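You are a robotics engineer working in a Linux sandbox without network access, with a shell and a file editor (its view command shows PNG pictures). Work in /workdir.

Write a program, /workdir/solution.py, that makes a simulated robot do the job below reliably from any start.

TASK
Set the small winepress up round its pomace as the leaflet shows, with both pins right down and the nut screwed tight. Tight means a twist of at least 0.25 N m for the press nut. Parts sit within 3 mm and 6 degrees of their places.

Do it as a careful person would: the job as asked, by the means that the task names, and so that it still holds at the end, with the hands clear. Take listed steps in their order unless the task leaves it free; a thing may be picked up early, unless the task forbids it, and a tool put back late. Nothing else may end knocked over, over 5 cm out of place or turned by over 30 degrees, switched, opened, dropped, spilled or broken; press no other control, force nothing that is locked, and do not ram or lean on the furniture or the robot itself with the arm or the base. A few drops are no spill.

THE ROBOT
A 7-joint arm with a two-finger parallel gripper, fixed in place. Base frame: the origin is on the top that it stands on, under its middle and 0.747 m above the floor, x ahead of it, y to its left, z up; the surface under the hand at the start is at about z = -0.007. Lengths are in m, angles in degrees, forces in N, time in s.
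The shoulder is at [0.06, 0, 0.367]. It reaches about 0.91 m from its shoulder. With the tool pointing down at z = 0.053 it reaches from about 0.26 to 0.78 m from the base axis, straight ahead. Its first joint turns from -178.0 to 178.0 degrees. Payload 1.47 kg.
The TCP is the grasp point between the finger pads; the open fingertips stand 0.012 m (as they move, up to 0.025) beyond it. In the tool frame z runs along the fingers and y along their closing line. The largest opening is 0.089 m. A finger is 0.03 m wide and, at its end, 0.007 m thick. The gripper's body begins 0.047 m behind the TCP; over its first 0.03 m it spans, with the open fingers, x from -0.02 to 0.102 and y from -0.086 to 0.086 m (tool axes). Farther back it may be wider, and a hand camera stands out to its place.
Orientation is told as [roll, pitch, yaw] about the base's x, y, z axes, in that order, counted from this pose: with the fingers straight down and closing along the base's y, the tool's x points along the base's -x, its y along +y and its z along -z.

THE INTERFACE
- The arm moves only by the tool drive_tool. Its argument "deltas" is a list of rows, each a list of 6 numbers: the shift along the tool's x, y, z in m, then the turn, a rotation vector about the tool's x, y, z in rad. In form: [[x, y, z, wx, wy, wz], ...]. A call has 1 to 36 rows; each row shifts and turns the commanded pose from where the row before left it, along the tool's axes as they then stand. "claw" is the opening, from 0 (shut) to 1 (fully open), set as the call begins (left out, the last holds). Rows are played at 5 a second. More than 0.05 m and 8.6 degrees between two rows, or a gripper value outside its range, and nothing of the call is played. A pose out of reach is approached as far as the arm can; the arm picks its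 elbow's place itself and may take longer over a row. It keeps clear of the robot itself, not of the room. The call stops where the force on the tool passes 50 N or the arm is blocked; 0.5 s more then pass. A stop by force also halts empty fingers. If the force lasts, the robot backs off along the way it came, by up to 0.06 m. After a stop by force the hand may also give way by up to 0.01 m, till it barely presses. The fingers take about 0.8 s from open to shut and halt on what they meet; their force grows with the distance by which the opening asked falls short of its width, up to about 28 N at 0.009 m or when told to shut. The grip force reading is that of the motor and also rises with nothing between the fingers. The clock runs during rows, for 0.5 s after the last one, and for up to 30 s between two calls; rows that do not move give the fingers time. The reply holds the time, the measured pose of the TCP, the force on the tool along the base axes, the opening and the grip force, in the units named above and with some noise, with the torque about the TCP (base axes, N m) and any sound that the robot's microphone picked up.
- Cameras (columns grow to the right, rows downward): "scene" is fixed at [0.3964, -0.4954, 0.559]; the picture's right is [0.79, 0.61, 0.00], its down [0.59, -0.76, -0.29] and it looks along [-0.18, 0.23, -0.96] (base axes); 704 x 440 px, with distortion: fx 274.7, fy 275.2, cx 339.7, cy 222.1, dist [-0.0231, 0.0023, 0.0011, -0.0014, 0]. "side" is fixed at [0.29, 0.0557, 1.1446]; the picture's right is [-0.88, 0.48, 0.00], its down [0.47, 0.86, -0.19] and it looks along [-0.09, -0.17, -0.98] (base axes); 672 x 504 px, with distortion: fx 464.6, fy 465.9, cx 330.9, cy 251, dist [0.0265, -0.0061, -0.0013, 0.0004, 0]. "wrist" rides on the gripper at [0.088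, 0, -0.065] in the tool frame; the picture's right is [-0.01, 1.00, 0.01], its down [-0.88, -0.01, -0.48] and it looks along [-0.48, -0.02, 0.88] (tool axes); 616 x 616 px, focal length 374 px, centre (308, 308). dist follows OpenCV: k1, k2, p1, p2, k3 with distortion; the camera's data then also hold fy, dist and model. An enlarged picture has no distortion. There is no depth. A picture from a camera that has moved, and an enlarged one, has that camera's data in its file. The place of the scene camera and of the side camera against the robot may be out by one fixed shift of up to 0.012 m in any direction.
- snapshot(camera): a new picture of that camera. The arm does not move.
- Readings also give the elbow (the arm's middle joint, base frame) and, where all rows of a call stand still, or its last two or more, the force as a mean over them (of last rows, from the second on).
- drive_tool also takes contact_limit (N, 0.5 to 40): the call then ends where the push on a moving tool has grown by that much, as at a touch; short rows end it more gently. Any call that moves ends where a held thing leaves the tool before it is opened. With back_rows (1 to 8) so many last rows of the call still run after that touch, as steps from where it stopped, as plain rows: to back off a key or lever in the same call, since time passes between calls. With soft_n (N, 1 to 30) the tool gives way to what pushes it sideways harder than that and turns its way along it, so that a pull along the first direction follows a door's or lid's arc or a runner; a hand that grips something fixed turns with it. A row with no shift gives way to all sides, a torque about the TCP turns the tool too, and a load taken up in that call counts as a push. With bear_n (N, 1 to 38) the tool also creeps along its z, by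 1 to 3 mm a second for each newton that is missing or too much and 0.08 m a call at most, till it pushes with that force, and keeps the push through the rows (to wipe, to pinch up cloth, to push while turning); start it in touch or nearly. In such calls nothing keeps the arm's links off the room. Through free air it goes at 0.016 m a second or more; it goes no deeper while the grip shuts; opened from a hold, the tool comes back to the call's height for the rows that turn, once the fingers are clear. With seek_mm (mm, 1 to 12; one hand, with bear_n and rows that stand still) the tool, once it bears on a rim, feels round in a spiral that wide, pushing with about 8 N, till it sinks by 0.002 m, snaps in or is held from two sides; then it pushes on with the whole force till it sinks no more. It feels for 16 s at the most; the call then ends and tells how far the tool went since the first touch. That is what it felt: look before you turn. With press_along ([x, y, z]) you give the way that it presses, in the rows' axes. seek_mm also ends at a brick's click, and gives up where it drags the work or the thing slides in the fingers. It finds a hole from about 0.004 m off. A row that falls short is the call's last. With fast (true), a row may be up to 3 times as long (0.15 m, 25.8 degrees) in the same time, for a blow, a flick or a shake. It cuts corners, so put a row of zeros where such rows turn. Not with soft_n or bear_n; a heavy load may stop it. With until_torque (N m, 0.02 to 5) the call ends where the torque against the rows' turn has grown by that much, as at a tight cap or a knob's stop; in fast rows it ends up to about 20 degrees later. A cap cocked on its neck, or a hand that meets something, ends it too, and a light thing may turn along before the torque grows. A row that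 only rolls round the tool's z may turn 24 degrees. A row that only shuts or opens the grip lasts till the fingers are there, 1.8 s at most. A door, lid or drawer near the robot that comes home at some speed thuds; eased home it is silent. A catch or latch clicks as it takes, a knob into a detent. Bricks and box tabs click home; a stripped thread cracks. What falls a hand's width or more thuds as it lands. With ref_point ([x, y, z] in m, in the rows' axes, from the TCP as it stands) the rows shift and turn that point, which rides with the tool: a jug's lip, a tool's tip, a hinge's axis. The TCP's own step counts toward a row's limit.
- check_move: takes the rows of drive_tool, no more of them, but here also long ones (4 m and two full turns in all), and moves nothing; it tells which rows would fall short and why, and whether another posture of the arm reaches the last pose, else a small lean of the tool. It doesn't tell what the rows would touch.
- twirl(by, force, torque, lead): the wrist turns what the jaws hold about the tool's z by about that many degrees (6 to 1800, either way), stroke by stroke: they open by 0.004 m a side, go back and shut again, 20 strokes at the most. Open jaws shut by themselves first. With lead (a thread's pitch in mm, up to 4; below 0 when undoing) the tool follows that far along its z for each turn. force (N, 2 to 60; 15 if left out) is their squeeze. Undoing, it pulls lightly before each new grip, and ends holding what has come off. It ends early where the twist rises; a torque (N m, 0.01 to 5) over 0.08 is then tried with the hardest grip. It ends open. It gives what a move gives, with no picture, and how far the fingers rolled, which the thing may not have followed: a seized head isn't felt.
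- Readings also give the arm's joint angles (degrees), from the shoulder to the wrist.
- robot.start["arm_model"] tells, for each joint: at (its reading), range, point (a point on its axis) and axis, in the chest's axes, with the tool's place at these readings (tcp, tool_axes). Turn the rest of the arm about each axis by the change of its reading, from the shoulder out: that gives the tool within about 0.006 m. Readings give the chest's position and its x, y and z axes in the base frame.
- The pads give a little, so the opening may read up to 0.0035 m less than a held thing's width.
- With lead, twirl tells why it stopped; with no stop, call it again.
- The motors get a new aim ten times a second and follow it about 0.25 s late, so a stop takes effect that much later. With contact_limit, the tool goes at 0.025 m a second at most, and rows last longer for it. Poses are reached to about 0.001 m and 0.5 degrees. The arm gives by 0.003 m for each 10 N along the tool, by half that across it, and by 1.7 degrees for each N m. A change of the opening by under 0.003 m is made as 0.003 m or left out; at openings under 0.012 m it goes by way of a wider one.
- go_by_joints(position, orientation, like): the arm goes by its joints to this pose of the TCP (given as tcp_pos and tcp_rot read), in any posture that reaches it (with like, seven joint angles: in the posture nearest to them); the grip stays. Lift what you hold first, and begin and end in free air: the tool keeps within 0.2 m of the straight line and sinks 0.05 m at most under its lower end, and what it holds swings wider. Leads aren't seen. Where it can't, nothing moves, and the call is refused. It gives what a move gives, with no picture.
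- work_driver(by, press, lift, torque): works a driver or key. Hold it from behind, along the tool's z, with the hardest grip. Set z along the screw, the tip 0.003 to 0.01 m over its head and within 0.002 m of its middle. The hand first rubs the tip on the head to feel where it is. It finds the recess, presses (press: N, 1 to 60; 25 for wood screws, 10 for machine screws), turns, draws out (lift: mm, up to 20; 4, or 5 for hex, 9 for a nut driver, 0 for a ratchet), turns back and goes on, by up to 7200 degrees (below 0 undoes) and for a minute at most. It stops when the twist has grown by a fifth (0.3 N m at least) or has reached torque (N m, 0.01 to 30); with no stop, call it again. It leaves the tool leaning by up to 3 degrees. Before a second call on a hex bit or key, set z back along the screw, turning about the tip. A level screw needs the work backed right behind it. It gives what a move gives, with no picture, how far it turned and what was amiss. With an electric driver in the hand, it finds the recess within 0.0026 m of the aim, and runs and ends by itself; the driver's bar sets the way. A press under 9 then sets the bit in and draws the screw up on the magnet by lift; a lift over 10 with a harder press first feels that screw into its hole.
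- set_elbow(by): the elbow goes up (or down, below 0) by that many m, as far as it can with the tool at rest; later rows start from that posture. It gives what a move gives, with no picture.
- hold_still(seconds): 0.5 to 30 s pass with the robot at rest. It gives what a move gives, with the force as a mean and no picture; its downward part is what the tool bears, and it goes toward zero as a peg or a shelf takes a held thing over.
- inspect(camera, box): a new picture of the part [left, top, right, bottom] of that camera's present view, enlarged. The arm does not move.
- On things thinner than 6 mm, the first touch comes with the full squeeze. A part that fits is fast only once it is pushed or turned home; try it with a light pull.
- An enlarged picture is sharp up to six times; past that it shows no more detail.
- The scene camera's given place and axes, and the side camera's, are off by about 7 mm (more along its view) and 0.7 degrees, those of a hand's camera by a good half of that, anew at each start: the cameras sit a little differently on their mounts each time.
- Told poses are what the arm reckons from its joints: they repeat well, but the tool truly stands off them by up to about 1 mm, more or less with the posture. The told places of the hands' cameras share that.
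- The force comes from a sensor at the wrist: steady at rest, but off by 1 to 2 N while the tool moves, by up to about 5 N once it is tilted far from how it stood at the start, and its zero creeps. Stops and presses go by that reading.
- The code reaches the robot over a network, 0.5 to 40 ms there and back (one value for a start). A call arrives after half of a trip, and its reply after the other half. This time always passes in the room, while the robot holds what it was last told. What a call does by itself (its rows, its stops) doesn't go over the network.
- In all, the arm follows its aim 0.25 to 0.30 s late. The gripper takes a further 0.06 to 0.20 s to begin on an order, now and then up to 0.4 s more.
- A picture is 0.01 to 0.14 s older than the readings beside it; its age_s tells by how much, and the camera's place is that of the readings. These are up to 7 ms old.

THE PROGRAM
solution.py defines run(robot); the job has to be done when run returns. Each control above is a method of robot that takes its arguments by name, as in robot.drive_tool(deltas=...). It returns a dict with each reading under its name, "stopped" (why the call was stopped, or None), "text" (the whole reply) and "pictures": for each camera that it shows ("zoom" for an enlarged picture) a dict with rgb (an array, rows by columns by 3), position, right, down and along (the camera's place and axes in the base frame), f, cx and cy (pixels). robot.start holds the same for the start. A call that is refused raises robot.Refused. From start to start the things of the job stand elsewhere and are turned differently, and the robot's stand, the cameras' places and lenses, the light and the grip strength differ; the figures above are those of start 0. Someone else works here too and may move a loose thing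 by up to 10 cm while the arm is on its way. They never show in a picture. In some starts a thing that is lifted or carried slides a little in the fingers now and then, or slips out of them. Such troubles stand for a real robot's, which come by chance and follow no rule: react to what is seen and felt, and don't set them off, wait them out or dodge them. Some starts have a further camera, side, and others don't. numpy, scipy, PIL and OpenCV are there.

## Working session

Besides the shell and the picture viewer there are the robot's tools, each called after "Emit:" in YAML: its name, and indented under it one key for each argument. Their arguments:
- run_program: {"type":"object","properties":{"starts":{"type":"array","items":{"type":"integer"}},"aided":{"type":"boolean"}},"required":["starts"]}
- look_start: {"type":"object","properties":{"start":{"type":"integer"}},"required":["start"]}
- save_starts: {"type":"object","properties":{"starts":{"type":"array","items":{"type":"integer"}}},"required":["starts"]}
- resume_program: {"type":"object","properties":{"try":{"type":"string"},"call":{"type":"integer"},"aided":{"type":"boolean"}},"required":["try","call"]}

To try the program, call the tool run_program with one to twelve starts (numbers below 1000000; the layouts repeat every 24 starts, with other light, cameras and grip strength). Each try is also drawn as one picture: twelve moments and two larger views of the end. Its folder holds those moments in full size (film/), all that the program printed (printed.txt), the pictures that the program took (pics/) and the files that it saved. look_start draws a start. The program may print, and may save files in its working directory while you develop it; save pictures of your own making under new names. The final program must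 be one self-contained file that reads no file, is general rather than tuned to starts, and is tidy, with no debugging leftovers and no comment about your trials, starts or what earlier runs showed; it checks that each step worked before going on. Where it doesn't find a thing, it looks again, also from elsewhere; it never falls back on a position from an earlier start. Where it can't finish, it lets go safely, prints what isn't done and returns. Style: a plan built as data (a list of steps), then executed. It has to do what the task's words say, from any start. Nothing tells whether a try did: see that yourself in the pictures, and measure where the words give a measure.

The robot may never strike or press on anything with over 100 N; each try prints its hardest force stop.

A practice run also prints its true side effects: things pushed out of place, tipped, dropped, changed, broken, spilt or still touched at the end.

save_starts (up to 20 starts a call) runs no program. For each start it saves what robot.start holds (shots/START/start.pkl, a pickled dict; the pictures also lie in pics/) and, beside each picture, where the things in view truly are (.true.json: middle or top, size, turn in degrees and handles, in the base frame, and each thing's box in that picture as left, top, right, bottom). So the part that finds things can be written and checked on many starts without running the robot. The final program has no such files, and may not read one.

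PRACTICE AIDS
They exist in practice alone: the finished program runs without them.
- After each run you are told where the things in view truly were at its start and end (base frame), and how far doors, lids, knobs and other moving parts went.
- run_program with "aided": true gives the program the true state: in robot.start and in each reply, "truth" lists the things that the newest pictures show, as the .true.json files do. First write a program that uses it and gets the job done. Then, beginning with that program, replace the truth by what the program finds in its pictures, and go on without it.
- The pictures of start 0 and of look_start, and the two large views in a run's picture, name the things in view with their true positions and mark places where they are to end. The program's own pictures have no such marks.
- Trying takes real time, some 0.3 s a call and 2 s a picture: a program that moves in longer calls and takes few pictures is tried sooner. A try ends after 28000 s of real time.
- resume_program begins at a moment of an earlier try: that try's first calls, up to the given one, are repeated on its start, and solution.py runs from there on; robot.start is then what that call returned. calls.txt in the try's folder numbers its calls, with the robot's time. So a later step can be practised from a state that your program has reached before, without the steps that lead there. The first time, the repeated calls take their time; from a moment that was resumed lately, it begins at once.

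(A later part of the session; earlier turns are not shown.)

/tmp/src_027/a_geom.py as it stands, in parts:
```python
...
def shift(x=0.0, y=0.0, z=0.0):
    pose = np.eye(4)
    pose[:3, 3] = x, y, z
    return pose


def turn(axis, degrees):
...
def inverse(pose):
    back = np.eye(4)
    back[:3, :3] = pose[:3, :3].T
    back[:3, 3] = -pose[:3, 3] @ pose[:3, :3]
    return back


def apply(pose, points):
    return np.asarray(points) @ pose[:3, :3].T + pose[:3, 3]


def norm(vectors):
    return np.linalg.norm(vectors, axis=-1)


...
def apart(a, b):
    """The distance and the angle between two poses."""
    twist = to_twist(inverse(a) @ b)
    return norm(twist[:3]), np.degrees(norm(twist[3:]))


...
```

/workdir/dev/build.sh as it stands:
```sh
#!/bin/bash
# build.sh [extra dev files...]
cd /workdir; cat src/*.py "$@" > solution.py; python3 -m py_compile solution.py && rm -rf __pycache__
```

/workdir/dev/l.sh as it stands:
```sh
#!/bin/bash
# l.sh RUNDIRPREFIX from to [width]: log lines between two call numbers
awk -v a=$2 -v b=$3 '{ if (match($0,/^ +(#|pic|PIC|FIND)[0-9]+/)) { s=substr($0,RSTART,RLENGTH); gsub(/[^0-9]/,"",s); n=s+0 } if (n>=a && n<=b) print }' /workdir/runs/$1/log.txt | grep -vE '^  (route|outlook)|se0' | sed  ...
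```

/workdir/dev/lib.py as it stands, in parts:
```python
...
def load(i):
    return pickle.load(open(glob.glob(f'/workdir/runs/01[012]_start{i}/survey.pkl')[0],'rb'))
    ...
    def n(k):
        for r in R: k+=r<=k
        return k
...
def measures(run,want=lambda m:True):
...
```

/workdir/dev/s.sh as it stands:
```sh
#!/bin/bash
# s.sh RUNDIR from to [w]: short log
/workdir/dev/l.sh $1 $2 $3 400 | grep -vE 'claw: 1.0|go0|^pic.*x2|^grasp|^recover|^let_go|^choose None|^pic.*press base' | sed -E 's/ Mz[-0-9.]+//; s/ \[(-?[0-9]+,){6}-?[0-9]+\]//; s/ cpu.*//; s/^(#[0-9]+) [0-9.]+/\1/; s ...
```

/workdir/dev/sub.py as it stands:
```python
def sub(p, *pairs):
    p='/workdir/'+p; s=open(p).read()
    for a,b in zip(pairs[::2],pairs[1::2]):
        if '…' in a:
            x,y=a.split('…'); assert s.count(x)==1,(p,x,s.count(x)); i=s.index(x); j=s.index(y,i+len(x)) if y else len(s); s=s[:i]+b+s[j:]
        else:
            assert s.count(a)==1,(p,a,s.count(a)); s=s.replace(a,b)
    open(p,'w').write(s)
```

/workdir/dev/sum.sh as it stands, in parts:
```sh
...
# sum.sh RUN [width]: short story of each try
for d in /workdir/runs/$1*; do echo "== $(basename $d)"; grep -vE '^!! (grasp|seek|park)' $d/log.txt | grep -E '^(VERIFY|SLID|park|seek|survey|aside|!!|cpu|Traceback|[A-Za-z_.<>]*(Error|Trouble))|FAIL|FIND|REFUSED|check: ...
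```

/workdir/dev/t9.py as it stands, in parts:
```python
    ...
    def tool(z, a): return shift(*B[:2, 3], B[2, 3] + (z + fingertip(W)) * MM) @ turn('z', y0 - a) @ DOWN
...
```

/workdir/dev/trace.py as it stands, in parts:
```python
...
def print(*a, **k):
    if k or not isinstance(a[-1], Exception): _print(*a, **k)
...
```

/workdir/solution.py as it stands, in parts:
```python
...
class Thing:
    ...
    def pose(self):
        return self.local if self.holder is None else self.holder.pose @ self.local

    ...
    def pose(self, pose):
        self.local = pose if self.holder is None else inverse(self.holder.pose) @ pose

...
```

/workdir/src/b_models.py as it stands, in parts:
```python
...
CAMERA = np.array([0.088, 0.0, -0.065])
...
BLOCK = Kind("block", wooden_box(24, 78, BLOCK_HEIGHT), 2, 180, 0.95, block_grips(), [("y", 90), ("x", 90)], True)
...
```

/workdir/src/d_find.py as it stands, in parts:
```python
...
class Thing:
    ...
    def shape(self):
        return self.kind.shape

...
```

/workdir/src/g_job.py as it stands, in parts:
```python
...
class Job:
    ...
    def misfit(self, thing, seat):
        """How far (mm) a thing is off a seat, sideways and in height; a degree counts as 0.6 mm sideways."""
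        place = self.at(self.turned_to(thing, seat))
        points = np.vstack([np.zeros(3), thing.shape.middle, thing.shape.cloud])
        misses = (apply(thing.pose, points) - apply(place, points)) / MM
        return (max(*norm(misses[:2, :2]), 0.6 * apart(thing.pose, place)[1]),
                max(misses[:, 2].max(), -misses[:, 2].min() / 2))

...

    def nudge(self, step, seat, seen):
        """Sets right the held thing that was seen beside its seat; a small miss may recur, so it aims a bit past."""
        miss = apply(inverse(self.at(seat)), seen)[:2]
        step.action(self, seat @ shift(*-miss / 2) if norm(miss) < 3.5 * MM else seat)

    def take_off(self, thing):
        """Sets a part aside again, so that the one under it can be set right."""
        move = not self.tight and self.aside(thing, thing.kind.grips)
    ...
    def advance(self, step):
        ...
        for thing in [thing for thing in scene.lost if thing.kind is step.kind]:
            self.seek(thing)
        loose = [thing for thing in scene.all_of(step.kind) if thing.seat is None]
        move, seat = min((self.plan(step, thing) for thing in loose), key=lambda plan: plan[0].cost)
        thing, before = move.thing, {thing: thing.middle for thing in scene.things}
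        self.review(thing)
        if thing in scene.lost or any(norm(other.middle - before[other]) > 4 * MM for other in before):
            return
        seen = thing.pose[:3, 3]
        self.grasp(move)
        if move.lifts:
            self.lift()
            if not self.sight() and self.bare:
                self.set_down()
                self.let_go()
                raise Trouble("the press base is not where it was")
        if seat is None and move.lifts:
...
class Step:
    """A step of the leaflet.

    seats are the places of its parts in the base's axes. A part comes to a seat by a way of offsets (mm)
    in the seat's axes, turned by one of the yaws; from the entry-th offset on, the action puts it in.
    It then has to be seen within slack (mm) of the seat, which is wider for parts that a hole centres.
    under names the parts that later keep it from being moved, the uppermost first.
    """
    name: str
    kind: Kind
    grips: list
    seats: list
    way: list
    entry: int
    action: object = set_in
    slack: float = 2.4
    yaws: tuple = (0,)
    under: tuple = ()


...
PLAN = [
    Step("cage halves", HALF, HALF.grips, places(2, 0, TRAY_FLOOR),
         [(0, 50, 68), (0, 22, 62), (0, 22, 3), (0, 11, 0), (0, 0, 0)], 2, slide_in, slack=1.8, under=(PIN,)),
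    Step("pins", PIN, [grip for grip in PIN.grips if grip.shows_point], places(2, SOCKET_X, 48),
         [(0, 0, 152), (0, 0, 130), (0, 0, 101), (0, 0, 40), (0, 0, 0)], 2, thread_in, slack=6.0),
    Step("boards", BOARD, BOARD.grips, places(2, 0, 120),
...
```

```bash
cd /workdir; ls runs/033_start114; cat > dev/judge.py <<'E'
import sys, numpy as np
# each line: start, then x y z yaw (mm, deg) of base, half, half, pin, pin, board, block, board, block, plate, nut
W=[(0,32,-9)]*2+[(85,0,-2)]*2+[(0,29.5,33.4),(28,0,44)]*2+[(0,0,75),(0,0,104)]
for l in sys.stdin:
    s,*v=l.replace(';',' ').split(); v=np.array(v,float).reshape(11,4); a=np.radians(v[0,3]); R=np.array([[np.cos(a),-np.sin(a),0],[np.sin(a),np.cos(a),0],[0,0,1]])
    p=(v[1:,:3]-v[0,:3])@R+[0,12.5,0]; p[:,:2]=abs(p[:,:2]); e=np.linalg.norm(p-W,axis=1); y=abs((v[[1,2,5,6,7,8],3]-v[0,3]+90)%180-90)
    print(s,e.round(1),'worst',e.max().round(1),'mm',y.max(),'deg')
E
python3 dev/judge.py <<'E'
114 360 -48 108 -121; 376 -57 99 59; 322 -25 99 -122; 393 31 106 0; 305 -113 106 0; 325 -26 142 -121; 364 -17 152 -122; 375 -56 142 58; 334 -66 152 -122; 349 -41 183 0; 349 -41 212 0
115 316 -231 102 -90; 272 -231 93 -90; 335 -231 93 90; 303 -316 100 0; 305 -146 100 0; 275 -231 135 -91; 304 -202 146 90; 334 -232 135 90; 304 -260 146 90; 304 -231 177 0; 304 -231 206 0
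116 363 29 106 -135; 332 60 97 -135; 376 16 97 45; 415 98 104 0; 295 -23 104 0; 375 17 139 45; 372 56 150 -135; 332 59 139 -135; 334 19 150 46; 354 37 181 0; 354 37 210 0
117 355 73 99 -98; 373 71 90 81; 311 80 90 -99; 329 -8 97 0; 355 160 97 0; 372 71 133 82; 347 104 143 -99; 314 79 133 -99; 338 48 143 81; 343 75 174 0; 342 75 203 0
118 462 -4 102 -153; 470 -21 93 27; 442 35 93 -153; 532 45 100 0; 380 -32 100 0; 443 33 135 -154; 430 -6 146 26; 469 -20 135 27; 481 20 146 -153; 455 7 177 0; 456 7 206 0
119 238 -227 109 -138; 209 -194 100 -138; 251 -241 100 42; 293 -162 107 0; 167 -274 107 0; 249 -240 142 42; 253 -198 152 42; 210 -195 142 -139; 210 -236 152 42; 229 -218 183 0; 230 -217 212 0
120 287 -289 102 -113; 305 -298 93 67; 247 -273 93 -113; 309 -207 100 0; 242 -363 100 0; 249 -273 136 -113; 265 -310 146 -113; 303 -296 136 67; 287 -257 146 67; 275 -283 177 0; 276 -284 206 0
121 380 -44 103 -49; 395 -31 94 131; 347 -72 94 -48; 427 -115 102 0; 314 12 102 0; 392 -32 137 131; 390 -74 147 131; 348 -71 137 -48; 352 -31 147 130; 370 -52 178 0; 370 -52 207 0
122 342 -197 104 -78; 362 -194 95 101; 299 -205 95 -79; 347 -282 102 0; 313 -116 102 0; 302 -206 137 -78; 325 -173 148 -78; 360 -193 137 102; 336 -229 148 102; 330 -200 179 0; 330 -200 208 0
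E
```

```text
calls.txt
film
film.png
pics
printed.txt
solution.py
114 [1.3 0.2 0.3 1.5 1.2 0.6 1.1 1.  0.6 0.6] worst 1.5 mm 1.0 deg
115 [0.5 0.5 0.5 1.5 1.1 1.1 1.5 1.1 0.5 0.5] worst 1.5 mm 1.0 deg
116 [0.7 1.1 0.7 1.2 0.4 2.6 1.4 1.  0.9 0.9] worst 2.6 mm 1.0 deg
117 [1.5 0.8 2.3 1.2 0.7 1.6 0.9 1.2 0.5 0.7] worst 2.3 mm 1.0 deg
118 [0.9 0.7 0.7 0.8 0.6 1.4 1.2 0.3 1.3 0.4] worst 1.4 mm 1.0 deg
119 [0.8 0.5 1.2 0.8 0.7 2.9 0.9 1.6 1.2 1.3] worst 2.9 mm 1.0 deg
120 [1.4 1.7 1.2 0.7 1.  0.5 0.8 1.5 1.2 0.5] worst 1.7 mm 0.0 deg
121 [0.4 1.3 1.8 1.3 1.3 1.3 0.9 0.2 0.6 0.6] worst 1.8 mm 1.0 deg
122 [1.4 1.4 0.9 1.  1.2 1.3 1.5 2.1 0.5 0.5] worst 2.1 mm 1.0 deg
```

View /workdir/runs/033_start116/film.png

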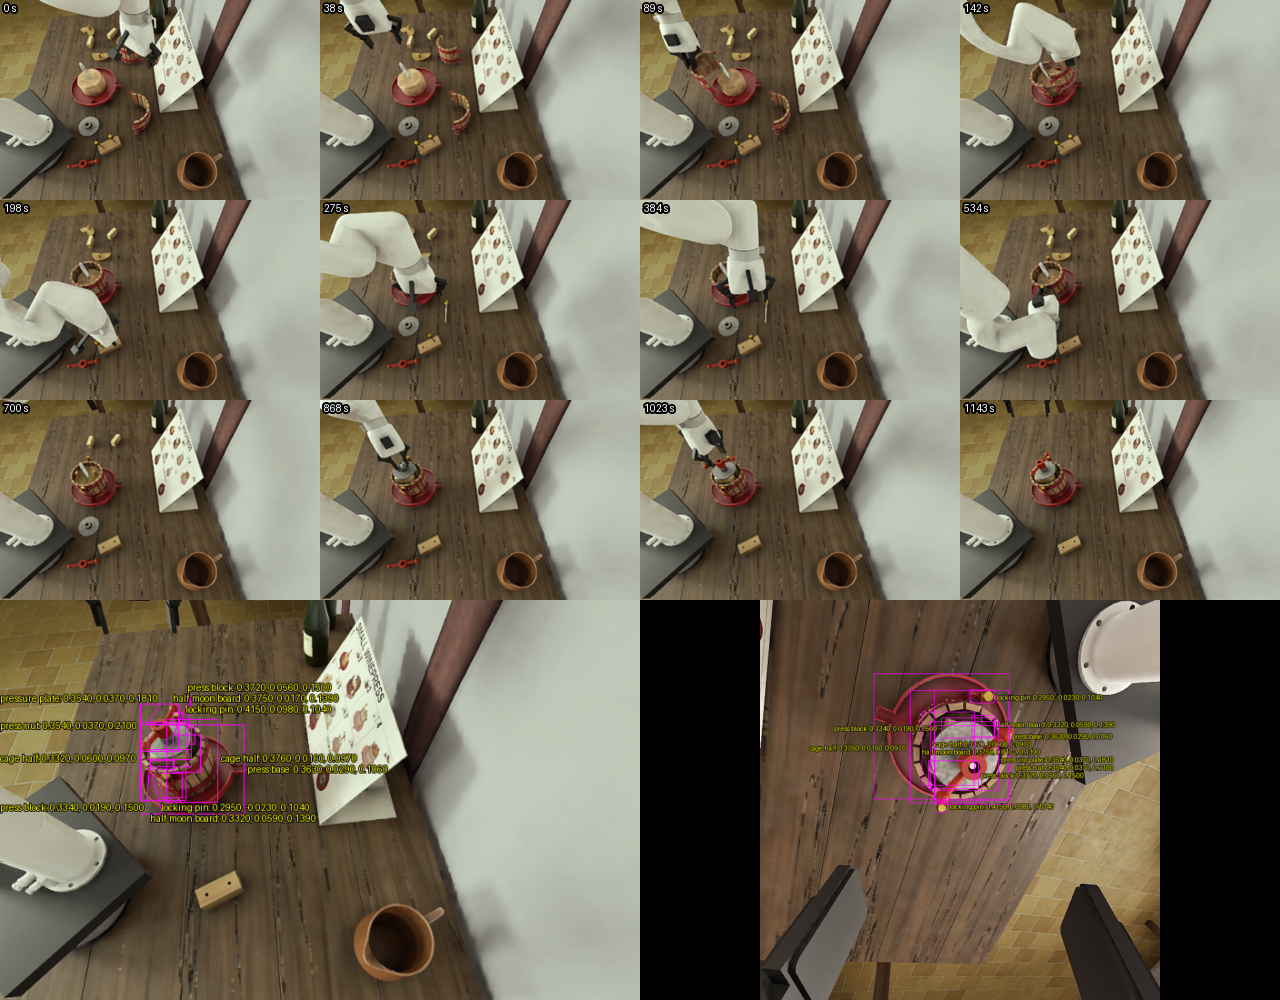

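```bash
cd /workdir && cat > /tmp/i.py <<'E'
exec(open('/workdir/dev/lib.py').read())
import re
R={k:[] for k in('press block','cage half','half-moon board','pressure plate','press nut')}; Q=[]
for d in sorted(glob.glob('/workdir/runs/0[23][0-9]_start*/measures.pkl')):
    if d[14:17]<'024': continue
    F=open(d,'rb'); M=[]
    while True:
        try: M.append(pickle.load(F))
        except EOFError: break
    T=M[-1]['truth']; b=[t for t in T if t['name']=='press base']; n=[t for t in T if t['name']=='press nut']
    if not b or not n or n[0]['centre'][2]<.15: continue
    B=shift(*b[0]['centre'])@turn('z',b[0]['yaw'])@shift(0,-.0125,0)
    for t in T:
        if t['name'] in R:
            p=apply(inverse(B),t['centre'])[:2]*1000; s=np.sign(p[0] if t['name']=='press block' else p[1]) if 'pl' not in t['name'] and 'nut' not in t['name'] else 1
            R[t['name']].append(np.r_[p*s,s])
    for a,m in zip(range(len(M)),M):
        if m['kind']=='block' and len(m['views'])==2 and m['after'][2,3]>.1 and not m.get('find'):
            h=[x for x in M[max(0,a-12):a] if x['kind']=='block'][-1:]
            if h and h[0]['held'] and apart(h[0]['after'],m['after'])[0]<.012:
                Bm=[p for k,p in m['others'] if k=='press base'][0]; c=apply(inverse(Bm)@m['after'],BLOCK.shape.middle)*1000; s=np.sign(c[0]); tool=inverse(Bm)@h[0]['views'][0][1]
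                tr=min([apply(inverse(B),t['centre'])*1000 for t in m['truth'] if t['name']=='press block'],key=lambda p:norm((p-c)[:2]))
                cam=(apply(tool,CAMERA)*1000-c)*[s,s,1]
                Q.append([abs(tool[0,1])>.7,*(c[:2]*s-[28,0]),*(tr[:2]*s-[28,0]),*cam])
for k,v in R.items():
    v=np.array(v)
    for s in sorted(set(v[:,2])): print(k,s,(v[:,2]==s).sum(),v[v[:,2]==s,:2].mean(0),v[v[:,2]==s,:2].std(0))
Q=np.array(Q,float)
for side in(0,1):
    for sg in(-1,1):
        q=Q[(Q[:,0]==side)&(np.sign(Q[:,5+side])==sg)]
        if len(q): print('by sides' if side else 'by ends','cam',sg,len(q),'seen',q[:,1:3].mean(0),q[:,1:3].std(0),'true',q[:,3:5].mean(0),q[:,3:5].std(0),'diff sd',(q[:,3:5]-q[:,1:3]).std(0))
E
OMP_NUM_THREADS=1 python3 /tmp/i.py
```

```text
press block -1.0 65 [28.19 -0.2 ] [1.06 0.8 ]
press block 1.0 65 [28.53  0.17] [0.94 0.72]
cage half -1.0 65 [ 0.01 31.57] [0.94 0.6 ]
cage half 1.0 65 [-0.1 31.5] [1.04 0.52]
half-moon board -1.0 65 [-0.15 29.06] [0.57 0.73]
half-moon board 1.0 65 [ 0.06 29.67] [0.59 0.87]
pressure plate 1.0 65 [0.12 0.15] [0.63 0.61]
press nut 1.0 65 [-0.09 -0.08] [0.41 0.43]
by ends cam -1 13 seen [-0.25  0.02] [0.67 0.57] true [-0.65  0.04] [0.64 1.09] diff sd [0.48 0.63]
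by ends cam 1 74 seen [ 1.07 -0.11] [0.67 0.54] true [ 0.91 -0.1 ] [0.82 0.65] diff sd [0.52 0.44]
```

```bash
cd /workdir && for k in block board "cage half" plate; do echo "$k: $(grep -h "VERIFY $k" runs/0{28,29,30,31,32}_start*/log.txt | sed "s/VERIFY $k //" | awk '{v=$1+0; n++; if(v>1.5)a++; if(v>1.8)b++; if(v>2.1)c++; if(v>2.4)d++} END{print n, ">1.5",a+0,">1.8",b+0,">2.1",c+0,">2.4",d+0}')"; done; for f in runs/0{29,30,32}_start*/log.txt; do grep "VERIFY" $f | grep -A1 " NO " | sed 's/VERIFY //; s/ n[0-9].*//' | tr '\n' ' '; done; echo; dev/s.sh 030_start100 500 516 150 | grep -v "press base\|cage half\| pin \|board" | head -16
```

```text
block: 72 >1.5 21 >1.8 13 >2.1 6 >2.4 5
board: 68 >1.5 3 >1.8 3 >2.1 2 >2.4 1
cage half: 74 >1.5 8 >1.8 6 >2.1 1 >2.4 0
plate: 34 >1.5 0 >1.8 0 >2.1 0 >2.4 0
block 2.5/0.4 NO block 1.8/0.1 block 2.5/0.3 NO block 2.0/0.3 block 3.1/0.4 NO block 2.4/0.1 cage half 2.0/0.4 NO cage half 1.4/0.4 board 2.9/1.3 NO board 1.1/0.1 cage half 2.2/0.1 NO cage half 2.1/0.1 cage half 2.0/1.2 NO cage half 1.5/0.3 block 2.5/0.3 NO block 1.5/0.0 
pic506x1 block 0.81 d=[1.5 -0.1 0.1 0 0 0] at[-23.6 0.3 136.4 0 -0.7 -0.1] err[-0.1 -0.2 -1.2] yaw0.0 tilt 0.6/0
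#508 dr10 {cl4} T[-32.4 0.3 177.4 0.2 -33.4 0.1] F[-0.5,0.6,0.4] o88.0 g0 
#509 dr1 {claw: 0} T[-32.5 0.2 177.5 0.2 -33.4 0.1] F[-0.6,0.7,0.6] o78.0 g28 
#510 dr4 {cl6} H[-29.6 -0.1 137.0 -180.0 0.2 0.3] F[-0.5,0.5,0.3] o78.0 g27 
#511 dr5 {cl3} H[-29.8 0 136.8 -180.0 0.2 0.3] F[-0.6,0.6,0.4] o78.0 g28 row 3: touch
```

```bash
cd /workdir && cp solution.py dev/final_033.py && python3 - <<'E'
exec(open('/workdir/dev/sub.py').read())
sub('src/g_job.py',
'''    def nudge(self, step, seat, seen):…    def take_off''','''    def nudge(self, step, seat, seen):
        """Moves the held thing by just as much as it was seen to be off its seat; a half may need no sliding in."""
        self.held.pose = seen
        action = set_in if step.action is slide_in and self.misfit(self.held, seat)[0] < 4 else step.action
        action(self, seat)

''',
'seen = thing.pose[:3, 3]','seen = thing.pose',
'slack: float = 2.4','slack: float = 1.8',
'slide_in, slack=1.8, under','slide_in, under')
E
cat > dev/force.py <<'E'
for _st in PLAN:
    if _st.slack < 2: _st.slack = 0.9
E
awk 'length>120' src/*.py; dev/build.sh dev/trace.py dev/force.py
```

```text
(no output)
```

Emit:
run_program:
  starts: [87,108,116,119]
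  aided: true

```text
start 87: the program ran to its end; ended at 1184 s after 737 calls; force stops 0; side effects: none; picture: runs/034_start87/film.png
truly, at the start (base frame, m): press base middle [0.295, -0.074, 0.102], turned -76.0 degrees; cage half middle [0.351, 0.192, 0.048], turned -89.0 degrees; cage half middle [0.335, -0.312, 0.048], turned 92.0 degrees; locking pin middle [0.39, -0.513, 0.058], turned -73.0 degrees; locking pin middle [0.438, -0.499, 0.058], turned -71.0 degrees; half-moon board middle [0.262, 0.116, 0.016], turned -91.0 degrees; press block middle [0.272, 0.413, 0.01], turned -8.0 degrees; half-moon board middle [0.111, -0.433, 0.016], turned -159.0 degrees; press block middle [0.487, 0.335, 0.01], turned -164.0 degrees; pressure plate middle [0.223, -0.259, 0.007], turned -36.0 degrees; press nut middle [0.142, 0.258, 0.008], turned 79.0 degrees; leaflet middle [0.554, -0.145, 0.126], turned -98.0 degrees
truly, at the end (base frame, m): press base middle [0.295, -0.074, 0.102], turned -76.0 degrees; cage half middle [0.313, -0.07, 0.093], turned 104.0 degrees; cage half middle [0.252, -0.085, 0.093], turned -76.0 degrees; locking pin middle [0.303, -0.159, 0.101], turned 119.0 degrees; locking pin middle [0.262, 0.004, 0.101], turned -14.0 degrees; half-moon board middle [0.255, -0.085, 0.136], turned -77.0 degrees; press block middle [0.276, -0.05, 0.146], turned -77.0 degrees; half-moon board middle [0.312, -0.07, 0.136], turned 105.0 degrees; press block middle [0.288, -0.104, 0.146], turned 104.0 degrees; pressure plate middle [0.282, -0.078, 0.177], turned 55.0 degrees; press nut middle [0.283, -0.077, 0.206], turned -39.0 degrees; leaflet middle [0.554, -0.145, 0.126], turned -98.0 degrees
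The press is set up and its nut is tight.

start 108: the program ran to its end; ended at 958 s after 583 calls; force stops 0; side effects: none; picture: runs/034_start108/film.png
truly, at the start (base frame, m): press base middle [0.336, -0.359, 0.104], turned -84.0 degrees; cage half middle [0.448, 0.01, 0.05], turned -80.0 degrees; cage half middle [0.393, -0.566, 0.05], turned -100.0 degrees; locking pin middle [0.415, -0.723, 0.06], turned -88.0 degrees; locking pin middle [0.467, -0.721, 0.06], turned -39.0 degrees; half-moon board middle [0.214, -0.137, 0.018], turned 156.0 degrees; press block middle [0.366, -0.128, 0.012], turned -92.0 degrees; half-moon board middle [0.183, -0.691, 0.018], turned 150.0 degrees; press block middle [0.295, 0.074, 0.012], turned -5.0 degrees; pressure plate middle [0.096, -0.534, 0.009], turned -112.0 degrees; press nut middle [0.238, 0.019, 0.01], turned 89.0 degrees; leaflet middle [0.6, -0.361, 0.128], turned -85.0 degrees
truly, at the end (base frame, m): press base middle [0.336, -0.359, 0.104], turned -84.0 degrees; cage half middle [0.355, -0.356, 0.095], turned 95.0 degrees; cage half middle [0.293, -0.362, 0.095], turned -84.0 degrees; locking pin middle [0.332, -0.444, 0.103], turned 106.0 degrees; locking pin middle [0.316, -0.274, 0.103], turned -54.0 degrees; half-moon board middle [0.353, -0.358, 0.138], turned 95.0 degrees; press block middle [0.327, -0.389, 0.148], turned -84.0 degrees; half-moon board middle [0.294, -0.363, 0.138], turned -84.0 degrees; press block middle [0.322, -0.333, 0.148], turned 95.0 degrees; pressure plate middle [0.324, -0.361, 0.179], turned -104.0 degrees; press nut middle [0.324, -0.361, 0.208], turned 68.0 degrees; leaflet middle [0.6, -0.361, 0.128], turned -85.0 degrees
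The press is set up and its nut is tight.

start 116: the program ran to its end; ended at 965 s after 585 calls; force stops 0; side effects: none; picture: runs/034_start116/film.png
truly, at the start (base frame, m): press base middle [0.363, 0.029, 0.106], turned -135.0 degrees; cage half middle [0.626, 0.086, 0.052], turned -97.0 degrees; cage half middle [0.404, -0.243, 0.052], turned 49.0 degrees; locking pin middle [0.186, -0.228, 0.061], turned -111.0 degrees; locking pin middle [0.234, -0.248, 0.061], turned -147.0 degrees; half-moon board middle [0.518, 0.208, 0.019], turned -52.0 degrees; press block middle [0.556, 0.352, 0.014], turned -50.0 degrees; half-moon board middle [0.623, 0.458, 0.019], turned 96.0 degrees; press block middle [0.699, 0.307, 0.014], turned 105.0 degrees; pressure plate middle [0.203, -0.088, 0.011], turned 78.0 degrees; press nut middle [0.089, -0.21, 0.012], turned 143.0 degrees; leaflet middle [0.686, -0.208, 0.13], turned -133.0 degrees; pin block middle [0.21, -0.238, 0.017], turned -21.0 degrees
truly, at the end (base frame, m): press base middle [0.363, 0.029, 0.106], turned -135.0 degrees; cage half middle [0.333, 0.06, 0.097], turned -135.0 degrees; cage half middle [0.377, 0.016, 0.097], turned 45.0 degrees; locking pin middle [0.295, -0.022, 0.104], turned -60.0 degrees; locking pin middle [0.415, 0.098, 0.104], turned 87.0 degrees; half-moon board middle [0.374, 0.017, 0.139], turned 45.0 degrees; press block middle [0.335, 0.018, 0.15], turned -135.0 degrees; half-moon board middle [0.333, 0.057, 0.139], turned -135.0 degrees; press block middle [0.374, 0.056, 0.15], turned -135.0 degrees; pressure plate middle [0.354, 0.037, 0.181], turned 63.0 degrees; press nut middle [0.354, 0.037, 0.21], turned -158.0 degrees
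The press is set up and its nut is tight.

start 119: the program ran to its end; ended at 937 s after 582 calls; force stops 0; side effects: none; picture: runs/034_start119/film.png
truly, at the start (base frame, m): press base middle [0.238, -0.227, 0.109], turned -138.0 degrees; cage half middle [0.479, -0.065, 0.055], turned 138.0 degrees; cage half middle [0.134, -0.424, 0.055], turned 56.0 degrees; locking pin middle [0.015, -0.521, 0.064], turned -127.0 degrees; locking pin middle [0.034, -0.567, 0.064], turned -176.0 degrees; half-moon board middle [0.247, 0.028, 0.022], turned -140.0 degrees; press block middle [0.422, 0.122, 0.017], turned -34.0 degrees; half-moon board middle [-0.09, -0.366, 0.022], turned -164.0 degrees; press block middle [0.635, 0.045, 0.017], turned 93.0 degrees; pressure plate middle [0.005, -0.238, 0.014], turned 143.0 degrees; press nut middle [0.338, 0.155, 0.015], turned -123.0 degrees; pin block middle [0.025, -0.545, 0.02], turned -72.0 degrees
truly, at the end (base frame, m): press base middle [0.238, -0.227, 0.109], turned -138.0 degrees; cage half middle [0.209, -0.194, 0.1], turned -138.0 degrees; cage half middle [0.251, -0.242, 0.1], turned 42.0 degrees; locking pin middle [0.293, -0.162, 0.107], turned 150.0 degrees; locking pin middle [0.168, -0.275, 0.107], turned -152.0 degrees; half-moon board middle [0.25, -0.239, 0.142], turned 42.0 degrees; press block middle [0.251, -0.2, 0.152], turned 42.0 degrees; half-moon board middle [0.21, -0.196, 0.142], turned -138.0 degrees; press block middle [0.209, -0.236, 0.152], turned 42.0 degrees; pressure plate middle [0.231, -0.218, 0.183], turned -157.0 degrees; press nut middle [0.23, -0.218, 0.212], turned 109.0 degrees
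The press is set up and its nut is tight.
```

```bash
cd /workdir && dev/build.sh; for f in runs/034_start*/log.txt; do grep "VERIFY" $f | grep -v "pin\|plate\|nut" | sed 's/VERIFY //; s/cage //; s/\/[0-9.]*//; s/@.*//' | tr '\n' ';'; grep "END\|!!" $f | tr '\n' ';' | sed 's/!! advance: the//g'; echo; done
```

```text
half 1.3 NO n0;half 0.9 n1;half 0.9 n2;board 0.8 n5;board 0.8 n6;block 1.5 NO n5;board 0.5 n6;block 0.7 n7;block 0.3 n8;block 0.2 n8;!! grasp: the fingers do not hold the plate; fingers do not hold the plate;cpu 96 END 1.0 2.1 1.4 2.4 1.3 1.1 1.0 1.5 0.8 0.8;
half 0.3 n1;half 0.5 n2;board 0.2 n5;board 0.7 n6;block 1.8 NO n5;block 1.3 n7;block 1.4 NO n7;block 0.4 n8; fingers do not hold the block; hand cannot get at the board;cpu 92 END 1.5 0.8 1.0 0.7 1.0 1.7 0.6 1.6 0.9 0.9;
half 0.6 n1;half 0.8 n2;board 0.8 n5;board 1.0 NO n5;board 0.4 n6;block 0.7 n7;block 2.3 NO n7;block 0.6 n8;cpu 93 END 0.8 0.5 1.2 1.6 0.9 0.2 1.5 1.1 1.7 1.1;
half 0.9 NO n0;half 2.1 NO n0;half 1.1 n1;half 1.0 NO n1;half 1.1 n2;board 0.7 n5;board 0.7 n6;block 1.7 NO n6;block 1.6 NO n6;block 1.2 n7;block 1.1 NO n7;block 0.5 n8;cpu 123 END 1.2 0.3 1.2 1.8 1.5 1.1 0.2 1.7 1.3 0.1;
```

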